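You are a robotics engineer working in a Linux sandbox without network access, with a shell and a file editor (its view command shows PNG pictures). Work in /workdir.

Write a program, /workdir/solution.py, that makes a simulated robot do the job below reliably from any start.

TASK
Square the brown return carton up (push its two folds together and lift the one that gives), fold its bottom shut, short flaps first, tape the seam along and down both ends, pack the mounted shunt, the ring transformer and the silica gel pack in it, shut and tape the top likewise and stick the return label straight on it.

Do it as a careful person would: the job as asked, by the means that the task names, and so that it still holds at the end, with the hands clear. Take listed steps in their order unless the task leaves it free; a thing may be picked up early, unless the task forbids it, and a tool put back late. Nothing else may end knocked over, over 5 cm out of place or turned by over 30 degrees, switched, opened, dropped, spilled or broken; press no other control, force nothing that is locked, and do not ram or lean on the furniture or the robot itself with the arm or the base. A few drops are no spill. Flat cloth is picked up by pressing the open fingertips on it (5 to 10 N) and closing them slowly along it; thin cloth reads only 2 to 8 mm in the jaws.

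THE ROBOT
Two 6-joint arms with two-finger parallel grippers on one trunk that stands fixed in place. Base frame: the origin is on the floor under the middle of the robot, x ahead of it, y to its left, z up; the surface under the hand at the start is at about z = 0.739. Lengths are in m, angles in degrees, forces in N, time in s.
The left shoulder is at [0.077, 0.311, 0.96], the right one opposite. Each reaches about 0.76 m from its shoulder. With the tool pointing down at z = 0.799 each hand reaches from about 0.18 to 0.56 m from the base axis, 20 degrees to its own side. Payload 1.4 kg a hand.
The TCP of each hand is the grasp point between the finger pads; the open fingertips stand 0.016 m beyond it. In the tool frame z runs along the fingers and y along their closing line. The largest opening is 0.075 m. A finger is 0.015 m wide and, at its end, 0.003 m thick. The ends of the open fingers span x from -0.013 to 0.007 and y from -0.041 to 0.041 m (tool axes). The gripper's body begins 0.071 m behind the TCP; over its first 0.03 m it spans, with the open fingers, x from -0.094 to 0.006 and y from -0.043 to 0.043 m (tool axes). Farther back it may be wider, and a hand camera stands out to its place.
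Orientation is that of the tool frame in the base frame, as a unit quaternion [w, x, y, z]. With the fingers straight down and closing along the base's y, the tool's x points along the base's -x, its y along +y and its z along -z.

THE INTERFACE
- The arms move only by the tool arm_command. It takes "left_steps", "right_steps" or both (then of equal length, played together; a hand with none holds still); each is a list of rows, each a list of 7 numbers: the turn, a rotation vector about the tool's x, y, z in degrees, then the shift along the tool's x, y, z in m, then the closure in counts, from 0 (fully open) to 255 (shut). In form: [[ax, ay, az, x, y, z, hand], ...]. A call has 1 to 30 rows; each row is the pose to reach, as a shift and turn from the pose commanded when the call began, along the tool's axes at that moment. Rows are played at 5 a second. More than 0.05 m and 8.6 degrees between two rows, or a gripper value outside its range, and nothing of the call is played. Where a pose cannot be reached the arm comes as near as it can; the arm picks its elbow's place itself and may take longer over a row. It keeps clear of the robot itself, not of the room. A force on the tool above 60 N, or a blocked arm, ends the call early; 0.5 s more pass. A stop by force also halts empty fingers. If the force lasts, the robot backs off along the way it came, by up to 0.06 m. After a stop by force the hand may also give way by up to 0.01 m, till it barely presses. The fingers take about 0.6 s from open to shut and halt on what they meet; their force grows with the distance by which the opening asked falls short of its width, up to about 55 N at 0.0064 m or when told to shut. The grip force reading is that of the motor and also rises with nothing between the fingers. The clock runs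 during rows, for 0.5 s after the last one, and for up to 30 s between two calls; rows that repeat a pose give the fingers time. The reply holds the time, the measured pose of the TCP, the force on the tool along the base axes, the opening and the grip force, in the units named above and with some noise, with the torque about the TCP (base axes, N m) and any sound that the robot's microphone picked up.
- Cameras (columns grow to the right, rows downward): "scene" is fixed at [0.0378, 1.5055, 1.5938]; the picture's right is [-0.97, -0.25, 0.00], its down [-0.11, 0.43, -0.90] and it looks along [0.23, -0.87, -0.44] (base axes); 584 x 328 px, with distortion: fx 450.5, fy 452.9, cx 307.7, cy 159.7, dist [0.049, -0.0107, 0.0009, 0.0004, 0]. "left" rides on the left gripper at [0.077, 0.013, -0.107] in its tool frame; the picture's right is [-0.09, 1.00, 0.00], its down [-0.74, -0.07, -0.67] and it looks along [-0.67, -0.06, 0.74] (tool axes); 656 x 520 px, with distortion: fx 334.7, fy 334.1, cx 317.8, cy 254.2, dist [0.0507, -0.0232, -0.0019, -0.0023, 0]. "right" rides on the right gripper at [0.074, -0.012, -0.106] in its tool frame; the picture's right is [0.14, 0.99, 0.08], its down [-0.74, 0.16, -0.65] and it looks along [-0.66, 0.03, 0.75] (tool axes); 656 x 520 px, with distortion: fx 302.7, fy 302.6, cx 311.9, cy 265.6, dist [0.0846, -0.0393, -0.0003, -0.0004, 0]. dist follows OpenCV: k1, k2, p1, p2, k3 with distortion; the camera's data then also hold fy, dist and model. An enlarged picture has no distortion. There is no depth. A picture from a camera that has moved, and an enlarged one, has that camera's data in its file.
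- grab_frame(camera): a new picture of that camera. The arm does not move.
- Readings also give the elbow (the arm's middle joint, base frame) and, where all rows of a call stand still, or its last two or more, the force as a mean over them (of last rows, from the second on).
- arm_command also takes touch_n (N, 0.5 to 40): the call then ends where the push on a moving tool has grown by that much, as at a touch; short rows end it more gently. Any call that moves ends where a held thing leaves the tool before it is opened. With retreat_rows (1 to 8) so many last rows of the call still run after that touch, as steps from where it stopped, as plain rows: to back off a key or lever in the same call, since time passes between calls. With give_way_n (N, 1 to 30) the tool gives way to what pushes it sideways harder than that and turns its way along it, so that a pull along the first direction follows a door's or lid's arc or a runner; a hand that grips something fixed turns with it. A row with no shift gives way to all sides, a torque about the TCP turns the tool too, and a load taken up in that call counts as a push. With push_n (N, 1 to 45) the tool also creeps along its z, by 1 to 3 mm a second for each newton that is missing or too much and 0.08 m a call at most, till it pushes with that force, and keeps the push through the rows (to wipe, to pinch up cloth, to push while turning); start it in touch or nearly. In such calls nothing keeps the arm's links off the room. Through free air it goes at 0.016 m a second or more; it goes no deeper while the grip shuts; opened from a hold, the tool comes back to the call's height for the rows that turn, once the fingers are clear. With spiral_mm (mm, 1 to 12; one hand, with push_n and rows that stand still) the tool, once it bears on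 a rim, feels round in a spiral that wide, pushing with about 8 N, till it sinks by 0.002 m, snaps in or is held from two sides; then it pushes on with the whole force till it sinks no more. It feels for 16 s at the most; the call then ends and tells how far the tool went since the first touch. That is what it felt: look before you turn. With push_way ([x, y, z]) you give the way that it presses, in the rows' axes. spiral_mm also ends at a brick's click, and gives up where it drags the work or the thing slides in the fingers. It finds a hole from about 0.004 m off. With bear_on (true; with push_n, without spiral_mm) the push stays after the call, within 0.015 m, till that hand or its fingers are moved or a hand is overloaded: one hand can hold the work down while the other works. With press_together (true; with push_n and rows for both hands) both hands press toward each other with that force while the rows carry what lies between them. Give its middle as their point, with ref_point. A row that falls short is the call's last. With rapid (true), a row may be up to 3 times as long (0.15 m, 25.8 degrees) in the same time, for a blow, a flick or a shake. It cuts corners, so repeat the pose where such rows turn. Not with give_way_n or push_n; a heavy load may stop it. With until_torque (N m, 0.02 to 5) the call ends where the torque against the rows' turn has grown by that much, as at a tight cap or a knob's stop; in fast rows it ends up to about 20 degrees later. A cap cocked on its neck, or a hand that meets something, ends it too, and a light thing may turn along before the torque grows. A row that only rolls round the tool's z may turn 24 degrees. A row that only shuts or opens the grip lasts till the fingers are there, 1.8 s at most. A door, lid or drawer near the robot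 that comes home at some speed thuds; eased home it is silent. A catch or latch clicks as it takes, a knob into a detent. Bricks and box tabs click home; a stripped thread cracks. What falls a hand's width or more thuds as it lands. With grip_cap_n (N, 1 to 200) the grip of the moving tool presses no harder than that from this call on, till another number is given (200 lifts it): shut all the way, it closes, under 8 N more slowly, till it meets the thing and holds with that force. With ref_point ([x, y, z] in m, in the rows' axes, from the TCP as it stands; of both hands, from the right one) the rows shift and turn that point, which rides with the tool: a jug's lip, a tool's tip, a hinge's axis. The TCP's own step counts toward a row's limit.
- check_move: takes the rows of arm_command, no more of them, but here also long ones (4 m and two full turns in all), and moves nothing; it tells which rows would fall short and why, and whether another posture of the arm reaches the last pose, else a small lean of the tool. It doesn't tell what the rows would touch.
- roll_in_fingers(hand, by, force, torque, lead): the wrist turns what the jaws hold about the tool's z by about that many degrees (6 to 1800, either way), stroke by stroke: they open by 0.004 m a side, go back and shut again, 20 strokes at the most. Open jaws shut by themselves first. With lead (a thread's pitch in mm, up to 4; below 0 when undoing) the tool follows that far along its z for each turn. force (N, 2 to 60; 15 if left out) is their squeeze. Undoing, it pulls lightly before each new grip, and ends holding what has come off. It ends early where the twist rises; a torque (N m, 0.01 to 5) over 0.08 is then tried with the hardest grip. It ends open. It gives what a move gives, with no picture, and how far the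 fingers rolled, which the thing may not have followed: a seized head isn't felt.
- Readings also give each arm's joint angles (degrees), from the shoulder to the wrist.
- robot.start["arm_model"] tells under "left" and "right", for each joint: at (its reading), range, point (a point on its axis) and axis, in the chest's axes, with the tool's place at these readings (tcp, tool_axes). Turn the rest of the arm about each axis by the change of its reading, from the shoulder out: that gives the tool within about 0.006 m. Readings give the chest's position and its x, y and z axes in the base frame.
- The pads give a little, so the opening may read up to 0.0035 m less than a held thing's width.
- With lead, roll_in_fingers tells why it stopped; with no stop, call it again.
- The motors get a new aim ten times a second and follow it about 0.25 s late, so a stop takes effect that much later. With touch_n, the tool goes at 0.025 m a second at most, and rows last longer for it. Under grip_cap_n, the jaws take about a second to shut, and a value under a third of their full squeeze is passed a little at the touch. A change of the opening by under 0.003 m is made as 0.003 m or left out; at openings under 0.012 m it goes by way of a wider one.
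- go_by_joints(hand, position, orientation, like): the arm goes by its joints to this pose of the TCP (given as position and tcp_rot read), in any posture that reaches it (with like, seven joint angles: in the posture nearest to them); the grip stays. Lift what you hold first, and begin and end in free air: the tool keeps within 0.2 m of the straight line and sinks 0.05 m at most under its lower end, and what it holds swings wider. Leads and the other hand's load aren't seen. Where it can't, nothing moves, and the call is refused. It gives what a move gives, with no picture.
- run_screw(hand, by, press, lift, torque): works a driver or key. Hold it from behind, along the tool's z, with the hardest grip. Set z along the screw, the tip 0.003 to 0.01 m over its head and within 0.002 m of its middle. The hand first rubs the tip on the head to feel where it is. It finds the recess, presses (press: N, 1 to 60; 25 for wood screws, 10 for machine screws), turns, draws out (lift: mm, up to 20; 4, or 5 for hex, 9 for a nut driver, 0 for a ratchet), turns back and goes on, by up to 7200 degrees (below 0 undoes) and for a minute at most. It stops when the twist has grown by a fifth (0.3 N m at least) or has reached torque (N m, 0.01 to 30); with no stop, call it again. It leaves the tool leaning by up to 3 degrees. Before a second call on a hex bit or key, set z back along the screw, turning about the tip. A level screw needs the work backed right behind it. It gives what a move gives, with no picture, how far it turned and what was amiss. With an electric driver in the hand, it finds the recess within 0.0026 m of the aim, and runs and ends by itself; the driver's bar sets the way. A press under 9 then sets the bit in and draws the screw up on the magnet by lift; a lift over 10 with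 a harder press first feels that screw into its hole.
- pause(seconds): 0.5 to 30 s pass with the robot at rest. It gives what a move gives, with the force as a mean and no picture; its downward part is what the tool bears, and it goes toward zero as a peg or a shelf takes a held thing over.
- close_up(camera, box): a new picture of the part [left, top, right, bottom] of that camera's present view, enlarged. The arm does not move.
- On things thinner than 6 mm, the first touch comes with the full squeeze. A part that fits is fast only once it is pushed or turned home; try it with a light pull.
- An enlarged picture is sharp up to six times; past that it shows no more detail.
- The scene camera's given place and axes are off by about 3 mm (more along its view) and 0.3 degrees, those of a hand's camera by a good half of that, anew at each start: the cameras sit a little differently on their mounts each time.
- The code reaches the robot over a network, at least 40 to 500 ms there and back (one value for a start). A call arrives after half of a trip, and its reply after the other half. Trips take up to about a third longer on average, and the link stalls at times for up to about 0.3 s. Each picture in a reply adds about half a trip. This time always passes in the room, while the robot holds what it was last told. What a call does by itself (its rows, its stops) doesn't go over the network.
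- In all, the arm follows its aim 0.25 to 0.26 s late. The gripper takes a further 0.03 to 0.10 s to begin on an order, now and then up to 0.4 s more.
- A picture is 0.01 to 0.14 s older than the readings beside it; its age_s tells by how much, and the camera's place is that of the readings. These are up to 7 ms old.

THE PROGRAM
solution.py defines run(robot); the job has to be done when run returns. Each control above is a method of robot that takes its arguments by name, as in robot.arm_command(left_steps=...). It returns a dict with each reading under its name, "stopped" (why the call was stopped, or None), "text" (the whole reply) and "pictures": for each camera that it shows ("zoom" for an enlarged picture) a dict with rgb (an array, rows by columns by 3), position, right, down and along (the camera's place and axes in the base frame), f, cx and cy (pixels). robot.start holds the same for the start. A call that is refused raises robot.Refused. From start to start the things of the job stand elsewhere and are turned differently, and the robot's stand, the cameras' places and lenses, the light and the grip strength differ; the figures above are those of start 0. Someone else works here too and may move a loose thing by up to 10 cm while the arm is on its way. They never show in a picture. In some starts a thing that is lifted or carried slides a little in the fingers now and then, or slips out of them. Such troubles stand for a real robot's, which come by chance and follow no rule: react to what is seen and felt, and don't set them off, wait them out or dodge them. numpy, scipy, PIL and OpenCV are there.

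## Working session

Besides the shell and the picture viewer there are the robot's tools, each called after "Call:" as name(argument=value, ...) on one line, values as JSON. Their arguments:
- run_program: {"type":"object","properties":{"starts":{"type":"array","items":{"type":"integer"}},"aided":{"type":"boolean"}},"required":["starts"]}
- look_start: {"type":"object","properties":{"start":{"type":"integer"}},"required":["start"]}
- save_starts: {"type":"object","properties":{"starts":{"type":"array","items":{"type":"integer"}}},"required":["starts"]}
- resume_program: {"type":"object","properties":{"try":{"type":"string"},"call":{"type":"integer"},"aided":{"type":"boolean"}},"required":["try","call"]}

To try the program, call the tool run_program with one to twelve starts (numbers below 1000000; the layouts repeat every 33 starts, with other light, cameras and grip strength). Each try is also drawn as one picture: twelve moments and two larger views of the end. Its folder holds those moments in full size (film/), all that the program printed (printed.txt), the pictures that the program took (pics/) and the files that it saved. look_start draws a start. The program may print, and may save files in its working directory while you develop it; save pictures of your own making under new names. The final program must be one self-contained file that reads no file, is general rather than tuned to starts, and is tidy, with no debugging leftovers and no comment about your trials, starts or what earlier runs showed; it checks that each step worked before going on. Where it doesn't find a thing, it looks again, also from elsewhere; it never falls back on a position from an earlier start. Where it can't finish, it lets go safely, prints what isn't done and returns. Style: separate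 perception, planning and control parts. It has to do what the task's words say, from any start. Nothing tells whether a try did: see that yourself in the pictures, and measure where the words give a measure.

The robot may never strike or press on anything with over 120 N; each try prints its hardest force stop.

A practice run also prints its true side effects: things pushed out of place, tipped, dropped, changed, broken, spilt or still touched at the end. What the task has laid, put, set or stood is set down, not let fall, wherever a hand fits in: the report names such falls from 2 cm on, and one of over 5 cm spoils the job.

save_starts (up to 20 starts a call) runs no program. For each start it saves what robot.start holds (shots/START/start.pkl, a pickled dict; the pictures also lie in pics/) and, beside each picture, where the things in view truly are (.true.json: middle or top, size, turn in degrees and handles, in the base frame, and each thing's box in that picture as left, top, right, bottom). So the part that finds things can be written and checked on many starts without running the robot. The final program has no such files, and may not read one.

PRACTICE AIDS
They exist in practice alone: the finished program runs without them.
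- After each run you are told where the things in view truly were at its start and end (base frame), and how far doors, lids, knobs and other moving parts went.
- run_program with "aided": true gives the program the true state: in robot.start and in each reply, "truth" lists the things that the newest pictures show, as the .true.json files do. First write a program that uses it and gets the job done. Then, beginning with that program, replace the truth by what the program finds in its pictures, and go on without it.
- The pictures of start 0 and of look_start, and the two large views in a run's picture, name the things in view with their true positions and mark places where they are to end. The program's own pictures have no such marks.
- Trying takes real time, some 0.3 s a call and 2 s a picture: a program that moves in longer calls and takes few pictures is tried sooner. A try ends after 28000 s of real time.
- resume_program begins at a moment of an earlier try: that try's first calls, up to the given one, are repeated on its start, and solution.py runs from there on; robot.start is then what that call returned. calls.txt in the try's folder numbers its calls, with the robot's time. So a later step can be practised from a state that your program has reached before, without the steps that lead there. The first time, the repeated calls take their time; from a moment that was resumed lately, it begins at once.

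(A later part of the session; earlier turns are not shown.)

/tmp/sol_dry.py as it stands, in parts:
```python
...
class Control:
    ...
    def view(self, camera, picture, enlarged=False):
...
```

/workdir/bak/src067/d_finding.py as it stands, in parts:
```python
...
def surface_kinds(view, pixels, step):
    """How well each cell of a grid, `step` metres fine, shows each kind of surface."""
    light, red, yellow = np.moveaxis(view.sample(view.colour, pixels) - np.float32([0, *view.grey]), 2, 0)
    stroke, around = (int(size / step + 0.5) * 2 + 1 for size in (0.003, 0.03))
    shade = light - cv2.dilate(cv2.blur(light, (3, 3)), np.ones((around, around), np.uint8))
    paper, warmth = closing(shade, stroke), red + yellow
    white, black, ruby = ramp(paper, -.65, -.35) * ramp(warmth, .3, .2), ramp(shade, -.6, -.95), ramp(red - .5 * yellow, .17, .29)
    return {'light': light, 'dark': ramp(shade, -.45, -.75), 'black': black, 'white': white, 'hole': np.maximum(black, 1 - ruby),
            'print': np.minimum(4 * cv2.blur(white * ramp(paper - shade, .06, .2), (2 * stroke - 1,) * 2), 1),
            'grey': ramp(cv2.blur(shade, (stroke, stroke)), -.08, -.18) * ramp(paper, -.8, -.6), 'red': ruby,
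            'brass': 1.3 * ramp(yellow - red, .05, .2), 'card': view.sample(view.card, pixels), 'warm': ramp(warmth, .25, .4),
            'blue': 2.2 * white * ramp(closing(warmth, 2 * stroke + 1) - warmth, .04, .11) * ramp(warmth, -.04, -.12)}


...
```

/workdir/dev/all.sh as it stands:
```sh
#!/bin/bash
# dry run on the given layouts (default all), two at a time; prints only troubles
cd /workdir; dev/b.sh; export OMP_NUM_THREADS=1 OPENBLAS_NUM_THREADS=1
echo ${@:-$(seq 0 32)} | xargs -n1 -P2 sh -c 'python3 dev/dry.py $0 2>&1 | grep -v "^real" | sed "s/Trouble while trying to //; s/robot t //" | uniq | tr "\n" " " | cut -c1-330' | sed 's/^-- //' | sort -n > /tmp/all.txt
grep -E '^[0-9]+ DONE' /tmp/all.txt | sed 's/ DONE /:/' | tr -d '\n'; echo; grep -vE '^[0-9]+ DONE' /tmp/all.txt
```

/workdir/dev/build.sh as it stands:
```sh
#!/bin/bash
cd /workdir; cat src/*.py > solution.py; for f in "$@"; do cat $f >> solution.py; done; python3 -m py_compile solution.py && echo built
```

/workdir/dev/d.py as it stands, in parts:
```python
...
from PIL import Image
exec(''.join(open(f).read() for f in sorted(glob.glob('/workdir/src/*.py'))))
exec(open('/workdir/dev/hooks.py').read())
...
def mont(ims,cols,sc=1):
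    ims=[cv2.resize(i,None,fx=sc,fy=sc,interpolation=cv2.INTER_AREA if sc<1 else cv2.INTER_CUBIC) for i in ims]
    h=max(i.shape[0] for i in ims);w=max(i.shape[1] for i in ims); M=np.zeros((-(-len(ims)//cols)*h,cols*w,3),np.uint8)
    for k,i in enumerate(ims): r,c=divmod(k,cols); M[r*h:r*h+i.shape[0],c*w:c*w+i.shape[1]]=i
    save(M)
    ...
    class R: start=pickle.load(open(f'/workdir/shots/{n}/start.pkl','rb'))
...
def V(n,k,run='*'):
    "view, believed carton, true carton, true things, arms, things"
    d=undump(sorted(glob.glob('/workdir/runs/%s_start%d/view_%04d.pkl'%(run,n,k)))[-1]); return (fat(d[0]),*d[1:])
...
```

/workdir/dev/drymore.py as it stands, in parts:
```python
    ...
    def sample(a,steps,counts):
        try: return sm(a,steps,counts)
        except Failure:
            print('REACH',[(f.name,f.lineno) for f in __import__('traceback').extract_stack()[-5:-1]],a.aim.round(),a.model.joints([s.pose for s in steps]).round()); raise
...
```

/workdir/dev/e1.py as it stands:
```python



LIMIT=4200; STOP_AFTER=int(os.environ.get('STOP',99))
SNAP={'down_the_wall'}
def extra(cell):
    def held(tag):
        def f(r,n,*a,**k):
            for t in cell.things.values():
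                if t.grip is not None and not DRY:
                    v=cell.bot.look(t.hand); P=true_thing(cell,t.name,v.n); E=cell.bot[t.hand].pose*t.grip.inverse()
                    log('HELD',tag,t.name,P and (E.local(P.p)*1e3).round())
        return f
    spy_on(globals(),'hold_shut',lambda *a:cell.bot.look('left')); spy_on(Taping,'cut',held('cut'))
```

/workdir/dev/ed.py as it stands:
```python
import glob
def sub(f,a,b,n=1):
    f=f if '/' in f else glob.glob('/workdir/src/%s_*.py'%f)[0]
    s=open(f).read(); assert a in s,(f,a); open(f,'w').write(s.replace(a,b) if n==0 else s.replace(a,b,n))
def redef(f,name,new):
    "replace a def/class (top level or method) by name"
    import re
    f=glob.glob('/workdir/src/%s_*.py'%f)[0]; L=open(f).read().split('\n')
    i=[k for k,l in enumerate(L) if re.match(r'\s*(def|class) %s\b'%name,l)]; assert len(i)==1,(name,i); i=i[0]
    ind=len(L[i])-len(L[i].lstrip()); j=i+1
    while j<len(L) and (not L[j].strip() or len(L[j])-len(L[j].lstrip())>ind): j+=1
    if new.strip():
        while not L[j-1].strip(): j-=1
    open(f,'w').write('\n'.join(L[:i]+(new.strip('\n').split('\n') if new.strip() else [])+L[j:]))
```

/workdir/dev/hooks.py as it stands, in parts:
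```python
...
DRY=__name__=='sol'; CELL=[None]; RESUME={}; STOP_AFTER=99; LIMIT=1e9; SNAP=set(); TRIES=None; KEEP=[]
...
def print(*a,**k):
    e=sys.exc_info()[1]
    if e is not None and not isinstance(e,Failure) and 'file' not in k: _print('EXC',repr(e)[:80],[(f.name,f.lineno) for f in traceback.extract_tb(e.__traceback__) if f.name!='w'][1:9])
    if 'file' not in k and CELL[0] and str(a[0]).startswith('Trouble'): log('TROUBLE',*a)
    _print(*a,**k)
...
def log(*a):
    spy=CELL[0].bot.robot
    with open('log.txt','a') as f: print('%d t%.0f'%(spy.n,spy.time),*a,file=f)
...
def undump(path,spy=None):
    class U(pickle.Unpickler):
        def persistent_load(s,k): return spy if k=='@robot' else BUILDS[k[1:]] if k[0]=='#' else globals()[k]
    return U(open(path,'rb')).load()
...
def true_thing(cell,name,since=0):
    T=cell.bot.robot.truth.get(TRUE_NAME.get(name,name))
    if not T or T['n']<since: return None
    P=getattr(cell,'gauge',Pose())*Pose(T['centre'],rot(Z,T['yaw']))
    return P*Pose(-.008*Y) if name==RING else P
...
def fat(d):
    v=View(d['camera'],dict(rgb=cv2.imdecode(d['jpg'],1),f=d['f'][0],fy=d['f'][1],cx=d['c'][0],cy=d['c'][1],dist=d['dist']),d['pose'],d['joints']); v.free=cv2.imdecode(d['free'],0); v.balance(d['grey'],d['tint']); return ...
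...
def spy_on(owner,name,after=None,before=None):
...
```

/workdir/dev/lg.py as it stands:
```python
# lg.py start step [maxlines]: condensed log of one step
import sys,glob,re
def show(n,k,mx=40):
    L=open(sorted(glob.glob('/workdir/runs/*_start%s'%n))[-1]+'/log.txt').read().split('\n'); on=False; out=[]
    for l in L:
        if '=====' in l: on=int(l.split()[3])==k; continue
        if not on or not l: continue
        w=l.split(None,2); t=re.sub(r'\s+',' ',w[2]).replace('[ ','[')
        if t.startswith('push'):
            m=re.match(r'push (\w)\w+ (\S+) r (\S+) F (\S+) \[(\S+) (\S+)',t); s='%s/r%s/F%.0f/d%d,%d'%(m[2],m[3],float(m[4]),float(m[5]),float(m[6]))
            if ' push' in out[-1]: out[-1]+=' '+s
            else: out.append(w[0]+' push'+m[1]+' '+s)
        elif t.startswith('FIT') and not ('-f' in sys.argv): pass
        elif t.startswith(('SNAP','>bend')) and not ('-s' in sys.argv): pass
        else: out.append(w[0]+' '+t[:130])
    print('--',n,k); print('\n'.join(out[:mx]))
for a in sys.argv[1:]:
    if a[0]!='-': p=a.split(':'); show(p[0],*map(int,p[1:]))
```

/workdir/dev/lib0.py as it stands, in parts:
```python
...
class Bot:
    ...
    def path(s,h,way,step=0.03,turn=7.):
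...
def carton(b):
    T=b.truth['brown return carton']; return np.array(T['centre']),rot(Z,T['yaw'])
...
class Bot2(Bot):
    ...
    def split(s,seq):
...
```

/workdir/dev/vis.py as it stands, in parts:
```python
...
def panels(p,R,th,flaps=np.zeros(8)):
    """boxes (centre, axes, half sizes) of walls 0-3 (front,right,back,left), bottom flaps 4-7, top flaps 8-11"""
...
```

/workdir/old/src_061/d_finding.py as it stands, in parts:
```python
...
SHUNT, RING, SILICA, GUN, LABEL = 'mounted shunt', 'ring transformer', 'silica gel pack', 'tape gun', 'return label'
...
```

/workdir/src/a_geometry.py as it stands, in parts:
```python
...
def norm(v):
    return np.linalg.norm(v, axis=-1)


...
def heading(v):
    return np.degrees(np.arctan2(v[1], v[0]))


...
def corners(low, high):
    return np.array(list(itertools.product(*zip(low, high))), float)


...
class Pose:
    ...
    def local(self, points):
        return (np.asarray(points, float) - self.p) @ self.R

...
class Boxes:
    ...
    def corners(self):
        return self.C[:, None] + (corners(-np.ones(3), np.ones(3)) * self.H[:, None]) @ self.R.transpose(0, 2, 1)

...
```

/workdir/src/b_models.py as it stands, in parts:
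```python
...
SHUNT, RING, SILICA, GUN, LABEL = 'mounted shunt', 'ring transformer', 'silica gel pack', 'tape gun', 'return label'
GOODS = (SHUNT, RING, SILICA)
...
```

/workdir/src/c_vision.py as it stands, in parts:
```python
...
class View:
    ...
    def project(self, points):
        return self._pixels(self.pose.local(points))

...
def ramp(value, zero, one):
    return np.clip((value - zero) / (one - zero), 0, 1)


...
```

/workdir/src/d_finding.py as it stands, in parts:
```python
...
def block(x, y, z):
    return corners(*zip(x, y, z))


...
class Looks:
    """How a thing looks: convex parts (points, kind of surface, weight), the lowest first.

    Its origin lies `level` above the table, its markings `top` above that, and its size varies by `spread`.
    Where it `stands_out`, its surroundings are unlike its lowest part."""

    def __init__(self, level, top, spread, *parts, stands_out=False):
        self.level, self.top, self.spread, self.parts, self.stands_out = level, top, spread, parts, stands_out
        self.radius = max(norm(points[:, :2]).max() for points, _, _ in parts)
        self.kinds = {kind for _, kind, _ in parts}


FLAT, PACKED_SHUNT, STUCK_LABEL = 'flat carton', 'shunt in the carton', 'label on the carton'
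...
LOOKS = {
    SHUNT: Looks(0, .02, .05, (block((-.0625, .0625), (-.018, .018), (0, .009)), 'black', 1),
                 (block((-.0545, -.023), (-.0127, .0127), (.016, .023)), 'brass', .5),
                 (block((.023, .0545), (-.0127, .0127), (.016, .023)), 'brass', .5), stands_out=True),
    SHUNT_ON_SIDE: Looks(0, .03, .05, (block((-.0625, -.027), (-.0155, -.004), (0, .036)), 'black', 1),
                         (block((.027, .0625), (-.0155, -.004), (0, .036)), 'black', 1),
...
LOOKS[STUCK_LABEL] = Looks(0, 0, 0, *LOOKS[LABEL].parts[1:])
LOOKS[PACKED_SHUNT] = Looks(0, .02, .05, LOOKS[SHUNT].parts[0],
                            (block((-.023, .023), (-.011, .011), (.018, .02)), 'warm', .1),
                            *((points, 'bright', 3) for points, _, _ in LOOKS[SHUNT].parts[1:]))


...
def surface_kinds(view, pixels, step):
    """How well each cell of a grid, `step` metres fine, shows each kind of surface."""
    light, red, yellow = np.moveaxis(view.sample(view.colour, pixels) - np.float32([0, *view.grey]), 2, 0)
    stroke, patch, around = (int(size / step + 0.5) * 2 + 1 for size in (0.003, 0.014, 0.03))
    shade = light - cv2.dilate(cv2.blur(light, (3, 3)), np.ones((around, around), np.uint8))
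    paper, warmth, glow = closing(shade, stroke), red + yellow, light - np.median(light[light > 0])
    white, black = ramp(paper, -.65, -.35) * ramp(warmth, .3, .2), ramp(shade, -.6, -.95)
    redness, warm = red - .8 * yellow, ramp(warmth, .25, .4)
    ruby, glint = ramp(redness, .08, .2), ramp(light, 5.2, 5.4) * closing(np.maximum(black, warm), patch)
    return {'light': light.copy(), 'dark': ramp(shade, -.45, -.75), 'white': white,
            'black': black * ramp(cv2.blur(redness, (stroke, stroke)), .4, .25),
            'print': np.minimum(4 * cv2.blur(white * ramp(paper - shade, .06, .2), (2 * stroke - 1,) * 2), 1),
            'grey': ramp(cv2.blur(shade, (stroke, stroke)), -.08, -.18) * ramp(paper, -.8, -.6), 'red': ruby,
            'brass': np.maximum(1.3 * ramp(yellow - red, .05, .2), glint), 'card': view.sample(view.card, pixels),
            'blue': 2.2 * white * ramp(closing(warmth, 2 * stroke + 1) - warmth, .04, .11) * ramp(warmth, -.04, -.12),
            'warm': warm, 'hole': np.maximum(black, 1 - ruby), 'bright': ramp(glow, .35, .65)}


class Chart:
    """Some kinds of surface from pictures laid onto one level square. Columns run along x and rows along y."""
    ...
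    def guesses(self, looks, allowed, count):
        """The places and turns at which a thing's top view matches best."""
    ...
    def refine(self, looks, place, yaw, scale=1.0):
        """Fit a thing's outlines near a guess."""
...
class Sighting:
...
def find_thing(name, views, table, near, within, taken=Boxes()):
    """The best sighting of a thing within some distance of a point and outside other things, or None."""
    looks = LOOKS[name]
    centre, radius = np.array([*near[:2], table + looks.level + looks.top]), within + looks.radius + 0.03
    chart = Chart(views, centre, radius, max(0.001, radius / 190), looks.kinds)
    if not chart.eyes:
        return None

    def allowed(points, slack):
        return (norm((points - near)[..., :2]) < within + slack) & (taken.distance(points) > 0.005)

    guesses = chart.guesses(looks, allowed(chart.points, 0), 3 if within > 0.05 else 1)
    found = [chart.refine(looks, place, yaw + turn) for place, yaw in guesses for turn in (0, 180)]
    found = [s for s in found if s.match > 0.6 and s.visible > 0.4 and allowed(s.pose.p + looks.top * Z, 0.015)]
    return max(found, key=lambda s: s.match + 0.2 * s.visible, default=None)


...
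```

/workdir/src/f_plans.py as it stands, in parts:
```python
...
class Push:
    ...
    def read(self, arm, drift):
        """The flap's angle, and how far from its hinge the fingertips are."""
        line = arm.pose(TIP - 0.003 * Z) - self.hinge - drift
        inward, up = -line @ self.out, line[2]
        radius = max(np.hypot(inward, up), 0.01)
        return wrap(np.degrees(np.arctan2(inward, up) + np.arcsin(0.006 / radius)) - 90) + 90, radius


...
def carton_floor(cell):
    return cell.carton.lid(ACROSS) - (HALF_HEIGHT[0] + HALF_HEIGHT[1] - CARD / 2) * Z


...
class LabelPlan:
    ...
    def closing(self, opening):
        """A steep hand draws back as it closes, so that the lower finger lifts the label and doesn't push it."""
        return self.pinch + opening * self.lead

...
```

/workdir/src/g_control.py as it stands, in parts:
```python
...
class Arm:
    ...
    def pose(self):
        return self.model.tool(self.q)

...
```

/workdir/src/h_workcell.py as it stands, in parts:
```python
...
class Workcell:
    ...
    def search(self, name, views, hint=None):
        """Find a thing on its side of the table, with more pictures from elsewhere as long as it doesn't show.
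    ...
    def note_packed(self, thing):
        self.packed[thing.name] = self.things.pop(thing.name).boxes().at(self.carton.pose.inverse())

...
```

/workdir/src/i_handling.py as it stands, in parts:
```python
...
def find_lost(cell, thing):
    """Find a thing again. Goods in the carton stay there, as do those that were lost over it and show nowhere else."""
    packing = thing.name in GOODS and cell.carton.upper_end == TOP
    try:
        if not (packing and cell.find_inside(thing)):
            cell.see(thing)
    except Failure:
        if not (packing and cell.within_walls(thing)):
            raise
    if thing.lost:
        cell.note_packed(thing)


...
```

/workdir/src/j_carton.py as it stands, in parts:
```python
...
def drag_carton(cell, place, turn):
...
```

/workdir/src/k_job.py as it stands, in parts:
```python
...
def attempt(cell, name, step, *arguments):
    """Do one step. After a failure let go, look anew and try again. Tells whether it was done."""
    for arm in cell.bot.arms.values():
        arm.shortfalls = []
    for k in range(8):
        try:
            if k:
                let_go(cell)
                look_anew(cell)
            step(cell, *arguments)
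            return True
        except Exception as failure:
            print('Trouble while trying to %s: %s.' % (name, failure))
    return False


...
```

View /workdir/dev/m.png

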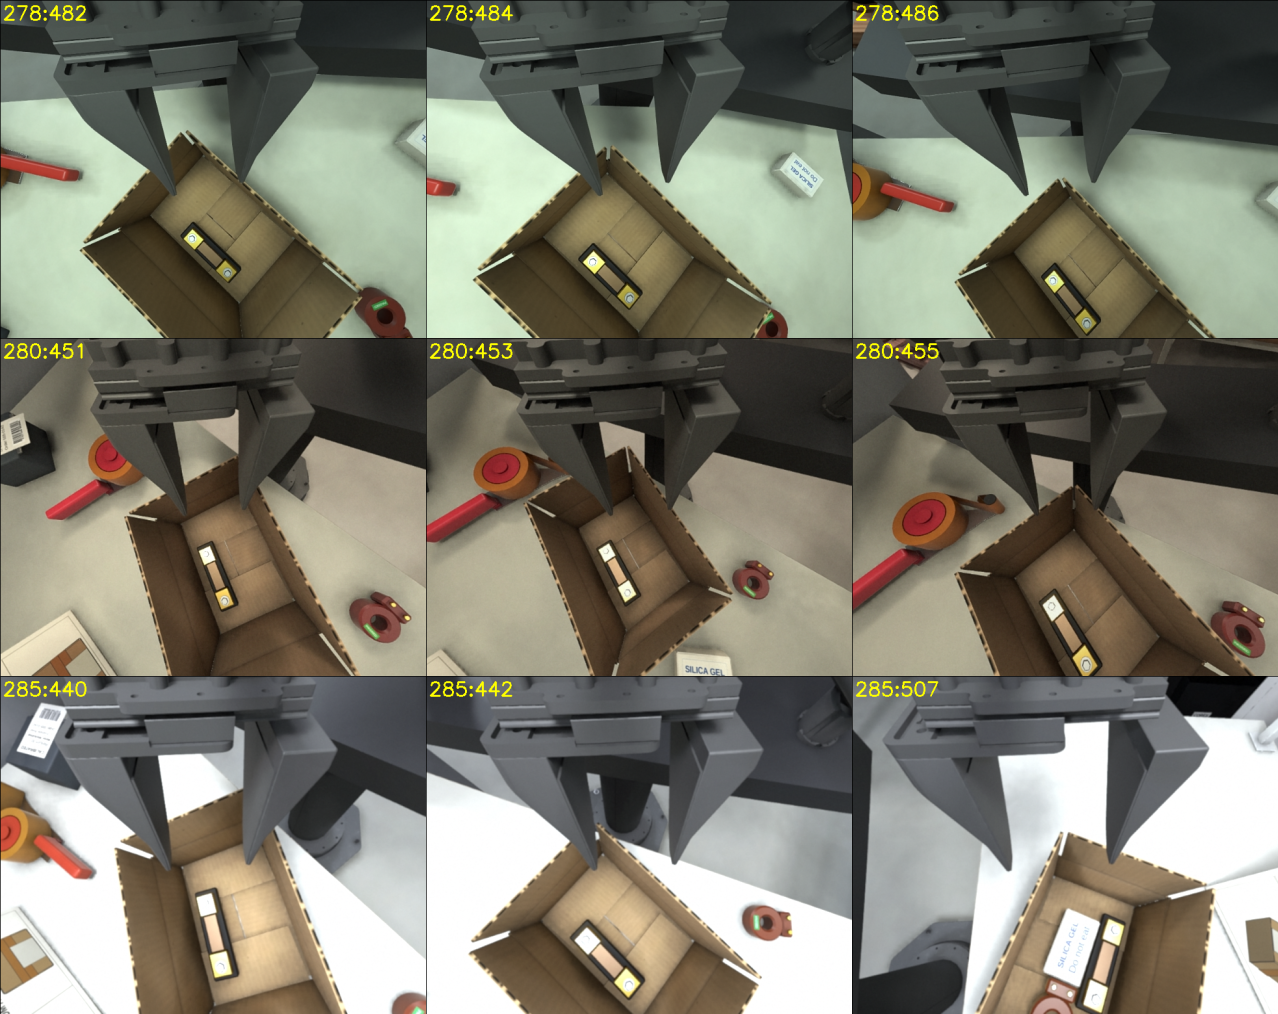

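```bash
cd /workdir; cat > dev/tins.py <<'EOF'
exec(open('/workdir/dev/d.py').read())
import re
# tins.py GLOB [-v] : find_inside on the logged views; also on views of the still empty carton
exec(os.environ.get('X',''))
res={n:[] for n in GOODS}; fp=[]
for d in sorted(glob.glob('/workdir/runs/'+sys.argv[1])):
    if not os.path.exists(d+'/log.txt'): continue
    step=0
    for l in open(d+'/log.txt'):
        if '=====' in l: step=int(l.split()[3]); down=False
        if ' PACK ' in l: down=True
        m=re.search(r'FIND (.*?) \[(\d+)\]',l); e=re.search(r'FIT \[(\d+)\]',l)
        if step in(6,7,8) and down and (m or e):
            name=GOODS[step-6]; k=int(m[2] if m else e[1]); D=undump(d+'/view_%04d.pkl'%k); v=fat(D[0])
            class C: carton=D[1]; table=D[1].panels.corners()[...,2].min()
            f=carton_floor(C); s=find_thing(PACKED_SHUNT if name==SHUNT else name,[v],f.p[2],f.p,.1); T=D[3][name]
            if m: res[name].append((d[-7:],k,s and round(s.match,2),s and T and round(1e3*norm((s.pose.p-T.p)[:2]))))
            elif s: fp.append((d[-7:],k,name,round(s.match,2)))
for n,r in res.items():
    ok=[x for x in r if x[2]]; print(n,len(ok),'of',len(r),np.percentile([x[2] for x in ok],[0,10,50]),'missed',[x[:2] for x in r if not x[2]],'off',[x for x in ok if x[3] and x[3]>14])
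print('while held',fp)
EOF
grep -n "def carton_floor" -A4 src/f_plans.py; (python3 dev/tins.py '08[246]_*' > /tmp/a.txt 2>&1 &) ; sleep 4; sed -i 's/    paper, warmth, glow = closing(shade, stroke), red + yellow, light - np.median(light\[light > 0\])/    paper, warmth, card = closing(shade, stroke), red + yellow, view.sample(view.card, pixels)\n    glow = light - np.median(light[card >= card.max() \/ 2])/; s/'"'card': view.sample(view.card, pixels),"'/'"'card': card,"'/' src/d_finding.py; sed -n '/^def surface_kinds/,/^class Chart/p' src/d_finding.py | grep -n "card"; python3 dev/tins.py '08[246]_*'; sleep 3; echo OLD; cat /tmp/a.txt
```

```text
518:def carton_floor(cell):
519-    return cell.carton.lid(ACROSS) - (HALF_HEIGHT[0] + HALF_HEIGHT[1] - CARD / 2) * Z
520-
521-
522-SLOTS = {SHUNT: (-.035, .05), RING: (.07, -.012), SILICA: (-.015, -.02)}
6:    paper, warmth, card = closing(shade, stroke), red + yellow, view.sample(view.card, pixels)
7:    glow = light - np.median(light[card >= card.max() / 2])
15:            'brass': np.maximum(1.3 * ramp(yellow - red, .05, .2), glint), 'card': card,
mounted shunt 35 of 71 [0.62  0.632 0.74 ] missed [('tart218', 485), ('tart218', 487), ('tart218', 489), ('tart218', 491), ('tart253', 500), ('tart260', 457), ('tart260', 459), ('tart260', 461), ('tart260', 463), ('tart260', 465), ('tart269', 478), ('tart271', 486), ('tart271', 488), ('tart271', 490), ('tart271', 492), ('tart271', 504), ('tart271', 504), ('tart271', 504), ('tart271', 504), ('tart271', 506), ('tart271', 513), ('tart271', 513), ('tart271', 522), ('tart271', 539), ('tart271', 539), ('tart271', 539), ('tart271', 552), ('tart271', 552), ('tart271', 618), ('tart271', 620), ('tart271', 622), ('tart273', 487), ('tart280', 451), ('tart280', 453), ('tart280', 455), ('tart285',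 440)] off [('tart258', 504, 0.66, 71), ('tart271', 495, 0.62, 149), ('tart271', 495, 0.62, 149)]
ring transformer 32 of 33 [0.63  0.73  0.805] missed [('tart266', 521)] off []
silica gel pack 31 of 37 [0.72 0.86 0.96] missed [('tart283', 519), ('tart283', 521), ('tart283', 523), ('tart285', 507), ('tart285', 509), ('tart285', 511)] off []
while held [('tart218', 548, 'silica gel pack', 1.0), ('tart235', 530, 'silica gel pack', 1.0), ('tart237', 529, 'silica gel pack', 1.0), ('tart246', 581, 'silica gel pack', 0.98), ('tart254', 494, 'silica gel pack', 1.0), ('tart256', 486, 'silica gel pack', 1.0), ('tart258', 537, 'silica gel pack', 0.95), ('tart260', 556, 'silica gel pack', 1.0), ('tart262', 965, 'silica gel pack', 0.85), ('tart264', 519, 'silica gel pack', 1.0), ('tart265', 511, 'silica gel pack', 1.0), ('tart266', 537, 'silica gel pack', 0.93), ('tart267', 471, 'ring transformer', 0.61), ('tart267', 496, 'silica gel pack', 1.0), ('tart268', 486, 'silica gel pack', 1.0), ('tart269', 543, 'silica gel pack', 0.99), ('tart270', 534, 'silica gel pack', 1.0), ('tart271', 657, 'silica gel pack', 1.0), ('tart272', 537, 'silica gel pack', 1.0), ('tart273', 604, 'silica gel pack', 1.0), ('tart274', 530, 'silica gel pack', 1.0), ('tart276', 527, 'silica gel pack', 0.89), ('tart277', 655, 'silica gel pack', 0.99), ('tart278', 522, 'silica gel pack', 0.99), ('tart279', 527, 'silica gel pack', 1.0), ('tart283', 507, 'silica gel pack', 0.84), ('tart284', 524, 'silica gel pack', 1.0), ('tart285', 496, 'silica gel pack', 0.69), ('tart290', 561, 'silica gel pack', 1.0)]
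OLD
mounted shunt 28 of 71 [0.6   0.64  0.745] missed [('tart218', 485), ('tart218', 487), ('tart218', 489), ('tart218', 491), ('tart253', 500), ('tart260', 457), ('tart260', 459), ('tart260', 461), ('tart260', 463), ('tart260', 465), ('tart269', 478), ('tart271', 486), ('tart271', 488), ('tart271', 490), ('tart271', 492), ('tart271', 495), ('tart271', 495), ('tart271', 504), ('tart271', 504), ('tart271', 504), ('tart271', 504), ('tart271', 506), ('tart271', 513), ('tart271', 513), ('tart271', 522), ('tart271', 539), ('tart271', 539), ('tart271', 539), ('tart271', 552), ('tart271', 552), ('tart271', 618), ('tart271', 620), ('tart271', 622), ('tart273', 487), ('tart278', 482), ('tart278', 484), ('tart278', 486), ('tart280', 451), ('tart280', 453), ('tart280', 455), ('tart285', 440), ('tart285', 442), ('tart285', 444)] off [('tart258', 504, 0.64, 76)]
ring transformer 32 of 33 [0.63  0.73  0.805] missed [('tart266', 521)] off []
silica gel pack 31 of 37 [0.72 0.86 0.96] missed [('tart283', 519), ('tart283', 521), ('tart283', 523), ('tart285', 507), ('tart285', 509), ('tart285', 511)] off []
while held [('tart218', 548, 'silica gel pack', 1.0), ('tart235', 530, 'silica gel pack', 1.0), ('tart237', 529, 'silica gel pack', 1.0), ('tart246', 581, 'silica gel pack', 0.98), ('tart254', 494, 'silica gel pack', 1.0), ('tart256', 486, 'silica gel pack', 1.0), ('tart258', 537, 'silica gel pack', 0.95), ('tart260', 556, 'silica gel pack', 1.0), ('tart262', 965, 'silica gel pack', 0.85), ('tart264', 519, 'silica gel pack', 1.0), ('tart265', 511, 'silica gel pack', 1.0), ('tart266', 537, 'silica gel pack', 0.93), ('tart267', 471, 'ring transformer', 0.61), ('tart267', 496, 'silica gel pack', 1.0), ('tart268', 486, 'silica gel pack', 1.0), ('tart269', 543, 'silica gel pack', 0.99), ('tart270',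 534, 'silica gel pack', 1.0), ('tart271', 657, 'silica gel pack', 1.0), ('tart272', 537, 'silica gel pack', 1.0), ('tart273', 604, 'silica gel pack', 1.0), ('tart274', 530, 'silica gel pack', 1.0), ('tart276', 527, 'silica gel pack', 0.89), ('tart277', 655, 'silica gel pack', 0.99), ('tart278', 522, 'silica gel pack', 0.99), ('tart279', 527, 'silica gel pack', 1.0), ('tart283', 507, 'silica gel pack', 0.84), ('tart284', 524, 'silica gel pack', 1.0), ('tart285', 496, 'silica gel pack', 0.69), ('tart290', 561, 'silica gel pack', 1.0)]
```

```bash
cd /workdir; sed -i 's/            elif s: fp/            elif s and name==SHUNT: fp/' dev/tins.py; cat > dev/tins2.py <<'EOF'
src=open('/workdir/dev/d.py').read().replace("exec(''.join(open(f).read() for f in sorted(glob.glob('/workdir/src/*.py'))))","exec(''.join(open(f).read() for f in sorted(glob.glob('/workdir/src/*.py'))).replace('        if looks.stands_out:','        SH.append(shares)\\n        if looks.stands_out:'))")
SH=[]; exec(src)
ims=[]
for n,k,r in ((218,487,'082'),(258,504,'082'),(271,618,'084'),(269,478,'084'),(273,487,'084'),(280,451,'086'),(285,440,'086'),(278,482,'086')):
    v,c,tc,tt,*_=V(n,k,r); L=LOOKS[PACKED_SHUNT]
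    class C: carton=c
    f=carton_floor(C); ch=Chart([v],f.p+L.top*Z,.195,.001,L.kinds); T=tt[SHUNT]
    s=ch.refine(L,np.array([*T.p[:2],f.p[2]]),heading(T.R[:,0])); g=ch.guesses(L,norm((ch.points-f.p)[...,:2])<.1,3)
    print(n,k,SH[-1].round(2),'%.2f'%s.match,[round(1e3*norm((p-T.p)[:2])) for p,_ in g],'z',round(1e3*(T.p[2]-f.p[2])))
    w=np.s_[65:-65,65:-65]; K=ch.kinds[0]
    ims+=[v.sample(v.rgb,v.project(ch.points))[w],np.uint8(255*np.clip(np.dstack([K['bright'],.4*K['warm'],K['black']]),0,1))[w]]
mont(ims,4,1)
EOF
python3 dev/tins2.py
```

```text
218 487 [0.6 0.6 0.6 0.6] 0.60 [198, 220, 280] z 6
258 504 [0.94 0.95 0.49 0.87] 0.65 [5, 62, 78] z 14
271 618 [0.96 0.45 0.01 0.01] 0.18 [35, 50, 82] z 15
269 478 [0.96 0.31 0.86 0.91] 0.54 [5, 53, 55] z 14
273 487 [0.98 0.41 0.81 0.89] 0.59 [0, 51, 40] z 14
280 451 [0.99 0.4  0.88 0.76] 0.58 [11, 47, 48] z 15
285 440 [0.92 0.41 0.82 0.78] 0.57 [4, 49, 56] z 15
278 482 [0.98 0.81 0.81 0.67] 0.74 [2, 49, 70] z 14<string>:879: RuntimeWarning: Mean of empty slice.
numpy/_core/_methods.py:144: RuntimeWarning: invalid value encountered in scalar divide
  ret = ret.dtype.type(ret / rcount)
```

View /workdir/dev/m.png

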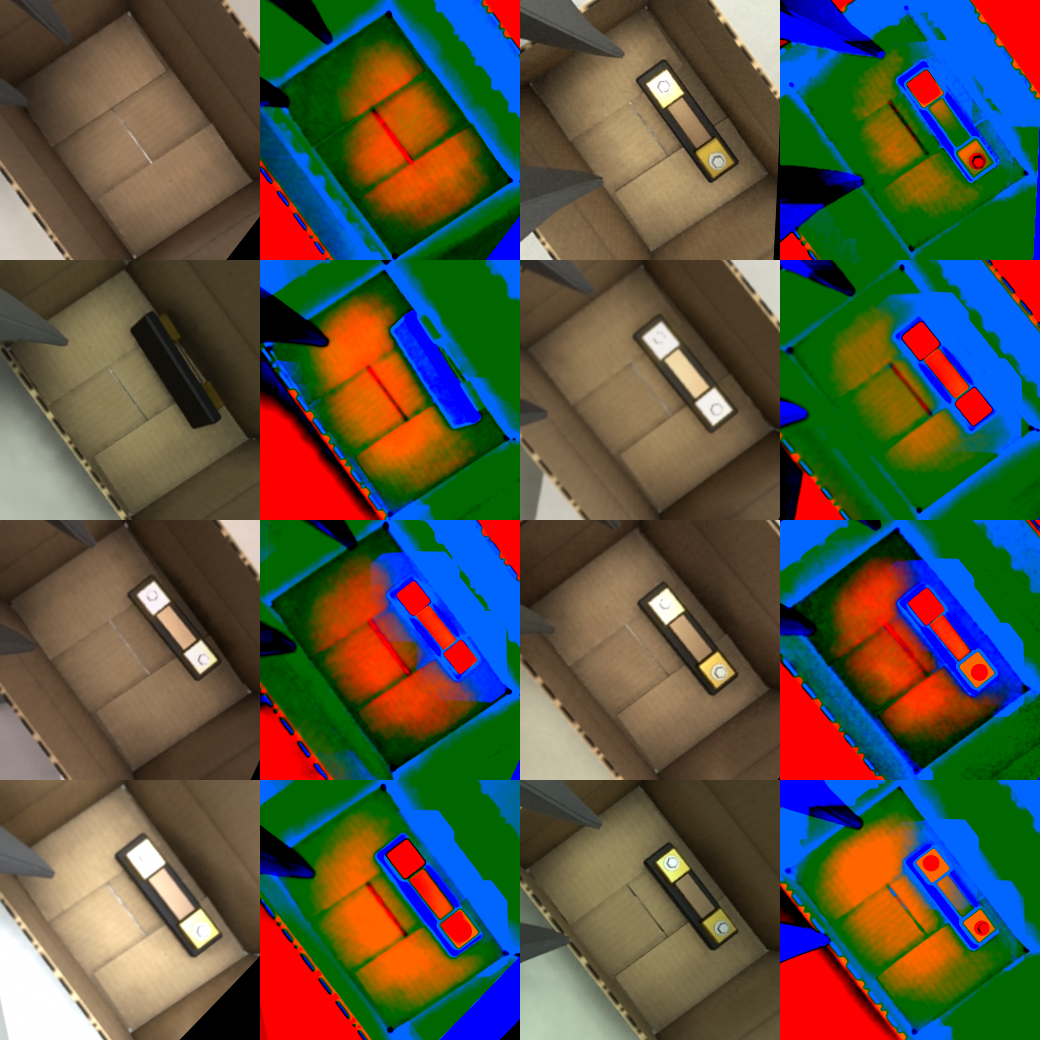

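```bash
cd /workdir; cat > /tmp/e.py <<'EOF'
exec(open('/workdir/dev/ed.py').read())
sub('d','''    paper, warmth, card = closing(shade, stroke), red + yellow, view.sample(view.card, pixels)
    glow = light - np.median(light[card >= card.max() / 2])
''','''    paper, warmth = closing(shade, stroke), red + yellow
''')
sub('d',"'card': card,","'card': view.sample(view.card, pixels),")
sub('d',"""'bright': ramp(glow, .35, .65)}""","""'rim': ramp(closing(light, patch) - light, .15, .35),
            'island': ramp(light + closing(-light, patch + stroke + 1), .4, .7)}""")
sub('d','''LOOKS[PACKED_SHUNT] = Looks(0, .02, .05, LOOKS[SHUNT].parts[0],
                            (block((-.023, .023), (-.011, .011), (.018, .02)), 'warm', .1),
                            *((points, 'bright', 3) for points, _, _ in LOOKS[SHUNT].parts[1:]))
''','''LOOKS[PACKED_SHUNT] = Looks(0, .02, .05, (LOOKS[SHUNT].parts[0][0], 'rim', 1),
                            (block((-.021, .021), (-.009, .009), (.019, .02)), 'island', 1),
                            *((points, 'island', 2) for points, _, _ in LOOKS[SHUNT].parts[1:]))
''')
sub('/workdir/dev/tins.py',"        if ' PACK ' in l: down=True","        if ' PACK ' in l: down=True\n        if 'TROUBLE' in l: down=False")
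EOF
python3 /tmp/e.py; (python3 dev/tins.py '07[168]_*' >/tmp/a.txt 2>&1 &); python3 dev/tins.py '08[246]_*'; sleep 5; cat /tmp/a.txt
```

```text
mounted shunt 39 of 42 [0.84 0.88 0.93] missed [('tart271', 618), ('tart271', 620), ('tart271', 622)] off []
ring transformer 32 of 33 [0.63  0.73  0.805] missed [('tart266', 521)] off []
silica gel pack 31 of 37 [0.72 0.86 0.96] missed [('tart283', 519), ('tart283', 521), ('tart283', 523), ('tart285', 507), ('tart285', 509), ('tart285', 511)] off []
while held [('tart258', 492, 'mounted shunt', 0.66), ('tart264', 468, 'mounted shunt', 0.64)]
```

```bash
cd /workdir; python3 dev/lg.py 277:1:80; python3 dev/lg.py 284:11:60 | cut -c1-130
```

```text
-- 277 1
66 FLATPLACE [0.446 0.078] -119 [0.47 0.09] -110
66 PARK tape gun [0.607 -0.303] -9
66 >pick tape gun
69 GLANCE tape gun [69] [0.472 -0.26 ] 24 m 0.95 v 0.71 s 1.00 ERR [5. 4.] 0.3
74 GRIP right 0.0217
75 >put tape gun
76 >set_down tape gun
80 >drag_carton
80 PAIR plan_drag [23. 37. inf] [35. 46. inf]
98 CARTON [0.444 0.021 0.74 ] yaw -110 up None op 3 fl [0 0 0 0 0 0 0 0]
98 >open_walls
105 pin [-5.7 -148.5 -2.1]
111 pin [-4.1 -118.2 0.2]
126 CARTON [0.46 0.023 0.738] yaw -114 up None op 2 fl [0 0 0 0 0 0 0 0]
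126 TROUBLE Trouble while trying to square the carton up: the carton did not open.
126 >let_go
131 CARTON [0.458 0.022 0.739] yaw -114 up None op 2 fl [0 0 0 0 0 0 0 0]
131 FLATPLACE [0.489 0.09 ] -114 [0.49 0.09] -110
131 >open_walls
139 pin [-4.7 -150.3 -2.4]
143 pin [-4.5 -130.4 -2.6]
146 pin [-4.3 -121.9 -2.9]
152 pin [-2.7 -112.1 -2.6]
152 FAIL open_walls the fingertip does not find the lower flap
152 TROUBLE Trouble while trying to square the carton up: the fingertip does not find the lower flap.
152 >let_go
161 CARTON [0.483 0.007 0.739] yaw -121 up None op 2 fl [0 0 0 0 0 0 0 0]
161 FLATPLACE [0.522 0.071] -121 [0.49 0.09] -110
161 >drag_carton
161 PAIR plan_drag [28. 31. inf] [38. 43. inf]
178 CARTON [0.466 0.019 0.739] yaw -111 up None op 2 fl [0 0 0 0 0 0 0 0]
178 >open_walls
186 pin [-3.5 -148.8 -2.3]
192 pin [-2.7 -126.9 -2.3]
198 pin [-4.1 -118.8 -2. ]
203 pin [-3.5 -109.9 -2.3]
203 FAIL open_walls the fingertip does not find the lower flap
203 TROUBLE Trouble while trying to square the carton up: the fingertip does not find the lower flap.
203 >let_go
212 CARTON [0.49 -0.003 0.739] yaw -117 up None op 2 fl [0 0 0 0 0 0 0 0]
212 FLATPLACE [0.524 0.064] -117 [0.49 0.09] -110
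212 >drag_carton
212 PAIR plan_drag [15. 31. inf] [38. 47. inf]
229 CARTON [0.467 0.02 0.739] yaw -110 up None op 2 fl [0 0 0 0 0 0 0 0]
229 >open_walls
237 pin [-4.2 -149.8 -2.1]
241 pin [-3.9 -121. -0. ]
257 CARTON [0.526 0.127 0.811] yaw -112 up None op 86 fl [0 0 0 0 0 0 0 0]
-- 284 11
701 >pick tape gun
705 GLANCE tape gun [705] [0.388 -0.344] 58 m 0.94 v 0.52 s 1.00 ERR [-3. -4.] -0.2
707 GRIP right 0.0218
709 >hold_shut
709 PLAN hold the flaps down [47. 41. inf] []
721 roll (-0.143, -0.046, 0) [-142. 1. -49.] [-0.4 -0.8 -1.1]
722 NOTE heard rip
722 roll (-0.125, -0.046, 0) [-121. 1. -48.] [4.6 -0.8 -1.2]
723 roll (-0.125, -0.046, 0) [-122. 1. -48.] [4.3 -1.1 -2. ]
724 NOTE heard rip
725 roll (-0.125, -0.014, 0) [-120. 1. -15.] [5.9 -0.3 0.1]
726 roll (-0.126, -0.014, 0) [-126. 2. -14.] [0.2 -0.6 0.3]
727 roll (-0.132, 0.018, 0) [-129. 1. 12.] [-0.1 1.1 0.9]
729 roll (-0.1, 0.016, 0) [-102. -1. 18.] [-0.4 -1.1 -2.3]
730 NOTE heard rip
730 roll (-0.1, 0.011, 0) [-102. -1. 16.] [-0.3 -0.7 -6.6]
731 roll (-0.04, 0.011, 0) [-53. -1. 16.] [0.7 -0.7 -6.8]
731 PAIR plan_steady [25. 34. 12.] [16. 25. inf]
735 NOTE heard snap
736 roll (0.06, 0.011, 20) [58. -1. 15.] [0.1 -0.2 -6.5]
737 NOTE heard rip
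737 roll (0.096, 0.011, 20) [93. 1. 14.] [0.2 -0.4 -6.5]
737 >steady
743 NOTE heard rip
744 roll (0.096, 0.012, 20) [93. -1. 15.] [0.1 0.6 -1. ]
745 roll (0.11, 0.022, 48) [112. -0. 21.] [-0.3 -0.4 0.3]
746 roll (0.136, 0.018, 48) [135. 0. 16.] [2. 2. 1.5]
748 roll (0.132, -0.016, 48) [132. 0. -17.] [-0.3 0.5 -0.4]
749 NOTE heard rip
749 roll (0.125, -0.016, 48) [123. 4. -16.] [-4.6 -0. 0.2]
750 NOTE heard rip
750 roll (0.125, -0.046, 48) [123. 4. -47.] [-4.5 1.7 0.9]
752 NOTE heard snap
752 roll (0.125, -0.046, 41) [122. 3. -45.] [-6. -0.5 -0.7]
753 roll (0.125, -0.046, 36) [127. 0. -47.] [-0.4 0.1 0.1]
754 roll (0.15, -0.05, 40) [149. 2. -52.] [1. 1.8 2.3]
755 HELD cut tape gun [5. -3. -5.]
757 PARK tape gun [0.381 -0.35 ] 58
757 >put tape gun
759 >set_down tape gun
767 CARTON [0.453 -0.043 0.804] yaw 151 up 1 op 87 fl [90 90 90 90 90 90 90 90]
767 TAPED 0.3333333333333333
770 TAPED 0.5
772 TAPED 0.5833333333333334
772 TROUBLE Trouble while trying to tape the top: the tape does not cover the seam.
772 >let_go
778 CARTON [0.455 -0.044 0.804] yaw 152 up 1 op 88 fl [90 90 90 90 90 90 90 90]
782 CARTON [0.457 -0.042 0.804] yaw 152 up 1 op 88 fl [90 90 90 90 90 90 90 90]
782 TAPED 0.3333333333333333
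785 TAPED 0.3333333333333333
787 TAPED 0.3333333333333333
787 >pick tape gun
792 GLANCE tape gun [792] [0.393 -0.346] 59 m 0.93 v 0.52 s 1.00 ERR [-4. -4.] -0.1
794 GRIP right 0.0218
796 >hold_shut
796 PLAN hold the flaps down [47. 41. inf] []
808 roll (-0.143, -0.046, 0) [-140. 3. -50.] [-0.1 -0.2 1.9]
809 NOTE heard rip
809 roll (-0.125, -0.046, 0) [-122. -3. -41.] [4.6 -0.9 -2.1]
810 roll (-0.125, -0.046, 0) [-122. -2. -41.] [4.6 -0.3 0.1]
```

```bash
cd /workdir; cat /tmp/a.txt | cut -c1-600; cat > /tmp/e.py <<'EOF'
exec(open('/workdir/dev/ed.py').read())
sub('d','''    Where it `stands_out`, its surroundings are unlike its lowest part."""

    def __init__(self, level, top, spread, *parts, stands_out=False):
        self.level, self.top, self.spread, self.parts, self.stands_out = level, top, spread, parts, stands_out
''','''    Where it `stands_out`, its surroundings are unlike its lowest part. A match has to be better than `least`."""

    def __init__(self, level, top, spread, *parts, stands_out=False, least=0.6):
        self.level, self.top, self.spread, self.parts = level, top, spread, parts
        self.stands_out, self.least = stands_out, least
''')
sub('d',"in LOOKS[SHUNT].parts[1:]))","in LOOKS[SHUNT].parts[1:]), least=0.75)")
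sub('d',"    found = [s for s in found if s.match > 0.6 and s.visible > 0.4 and allowed(s.pose.p + looks.top * Z, 0.015)]","    found = [s for s in found if s.match > looks.least and s.visible > 0.4 and allowed(s.pose.p + looks.top * Z, 0.015)]")
sub('k','for k in range(8):','for k in range(10):')
sub('i','''    if thing.lost:
        cell.note_packed(thing)''','''    if packing and thing.lost:
        cell.note_packed(thing)''')
EOF
python3 /tmp/e.py; cat >> dev/e1.py <<'EOF'
    if not DRY:
        def slid(r,n,v,E): P=true_thing(cell,GUN,v.n); log('SLIDE %.0f'%(r*1e3),P and (E.local(P.p)*1e3).round())
        spy_on(globals(),'gun_slide',slid)
EOF
cat > dev/x.py <<'EOF'
_extra=extra
def extra(cell):
    _extra(cell)
    if DRY or int(cell.bot.robot.start['pictures']['left']['f']*10)%3==0:
        G=globals(); sb=G['slide_back']; done=set(); print('EXPERIMENT: carton is dragged off before taping')
        def slide_back(c):
            if c.carton.upper_end not in done:
                done.add(c.carton.upper_end); drag_carton(c,c.carton.middle+[-.02,.055,0],-20.)
            sb(c)
        G['slide_back']=slide_back
EOF
python3 dev/unused.py | head -3; timeout 560 dev/all.sh $(seq 0 23)
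```

```text
mounted shunt 44 of 44 [0.72 0.91 0.93] missed [] off []
ring transformer 33 of 37 [0.67  0.724 0.8  ] missed [('tart149', 478), ('tart161', 607), ('tart161', 609), ('tart161', 611)] off []
silica gel pack 37 of 37 [0.75 0.9  0.95] missed [] off []
while held [('tart146', 517, 'mounted shunt', 0.69)]
unused ['run']
3168 lines; >120: 0 >130: 0 max 120
[]
0:1591 1:1496 2:1521 3:1516 4:1506 5:1683 6:1571 7:1480 8:1583 9:1614 10:1500 11:1516 12:1527 13:1535 14:1589 15:1494 16:1537 17:1481 18:1506 19:1571 20:1588 21:1503 22:1498 23:1566 
```

```bash
cd /workdir; timeout 500 dev/all.sh $(seq 24 32); dev/build.sh dev/hooks.py dev/e1.py dev/x.py; OMP_NUM_THREADS=1 python3 dev/dry.py 29
```

```text
24:1545 25:1491 26:1603 27:1700 28:1567 29:1533 30:1471 31:1614 32:1547 
built
-- 29 EXPERIMENT: carton is dragged off before taping
DONE
real 35 cpu 35
robot t 1674
```

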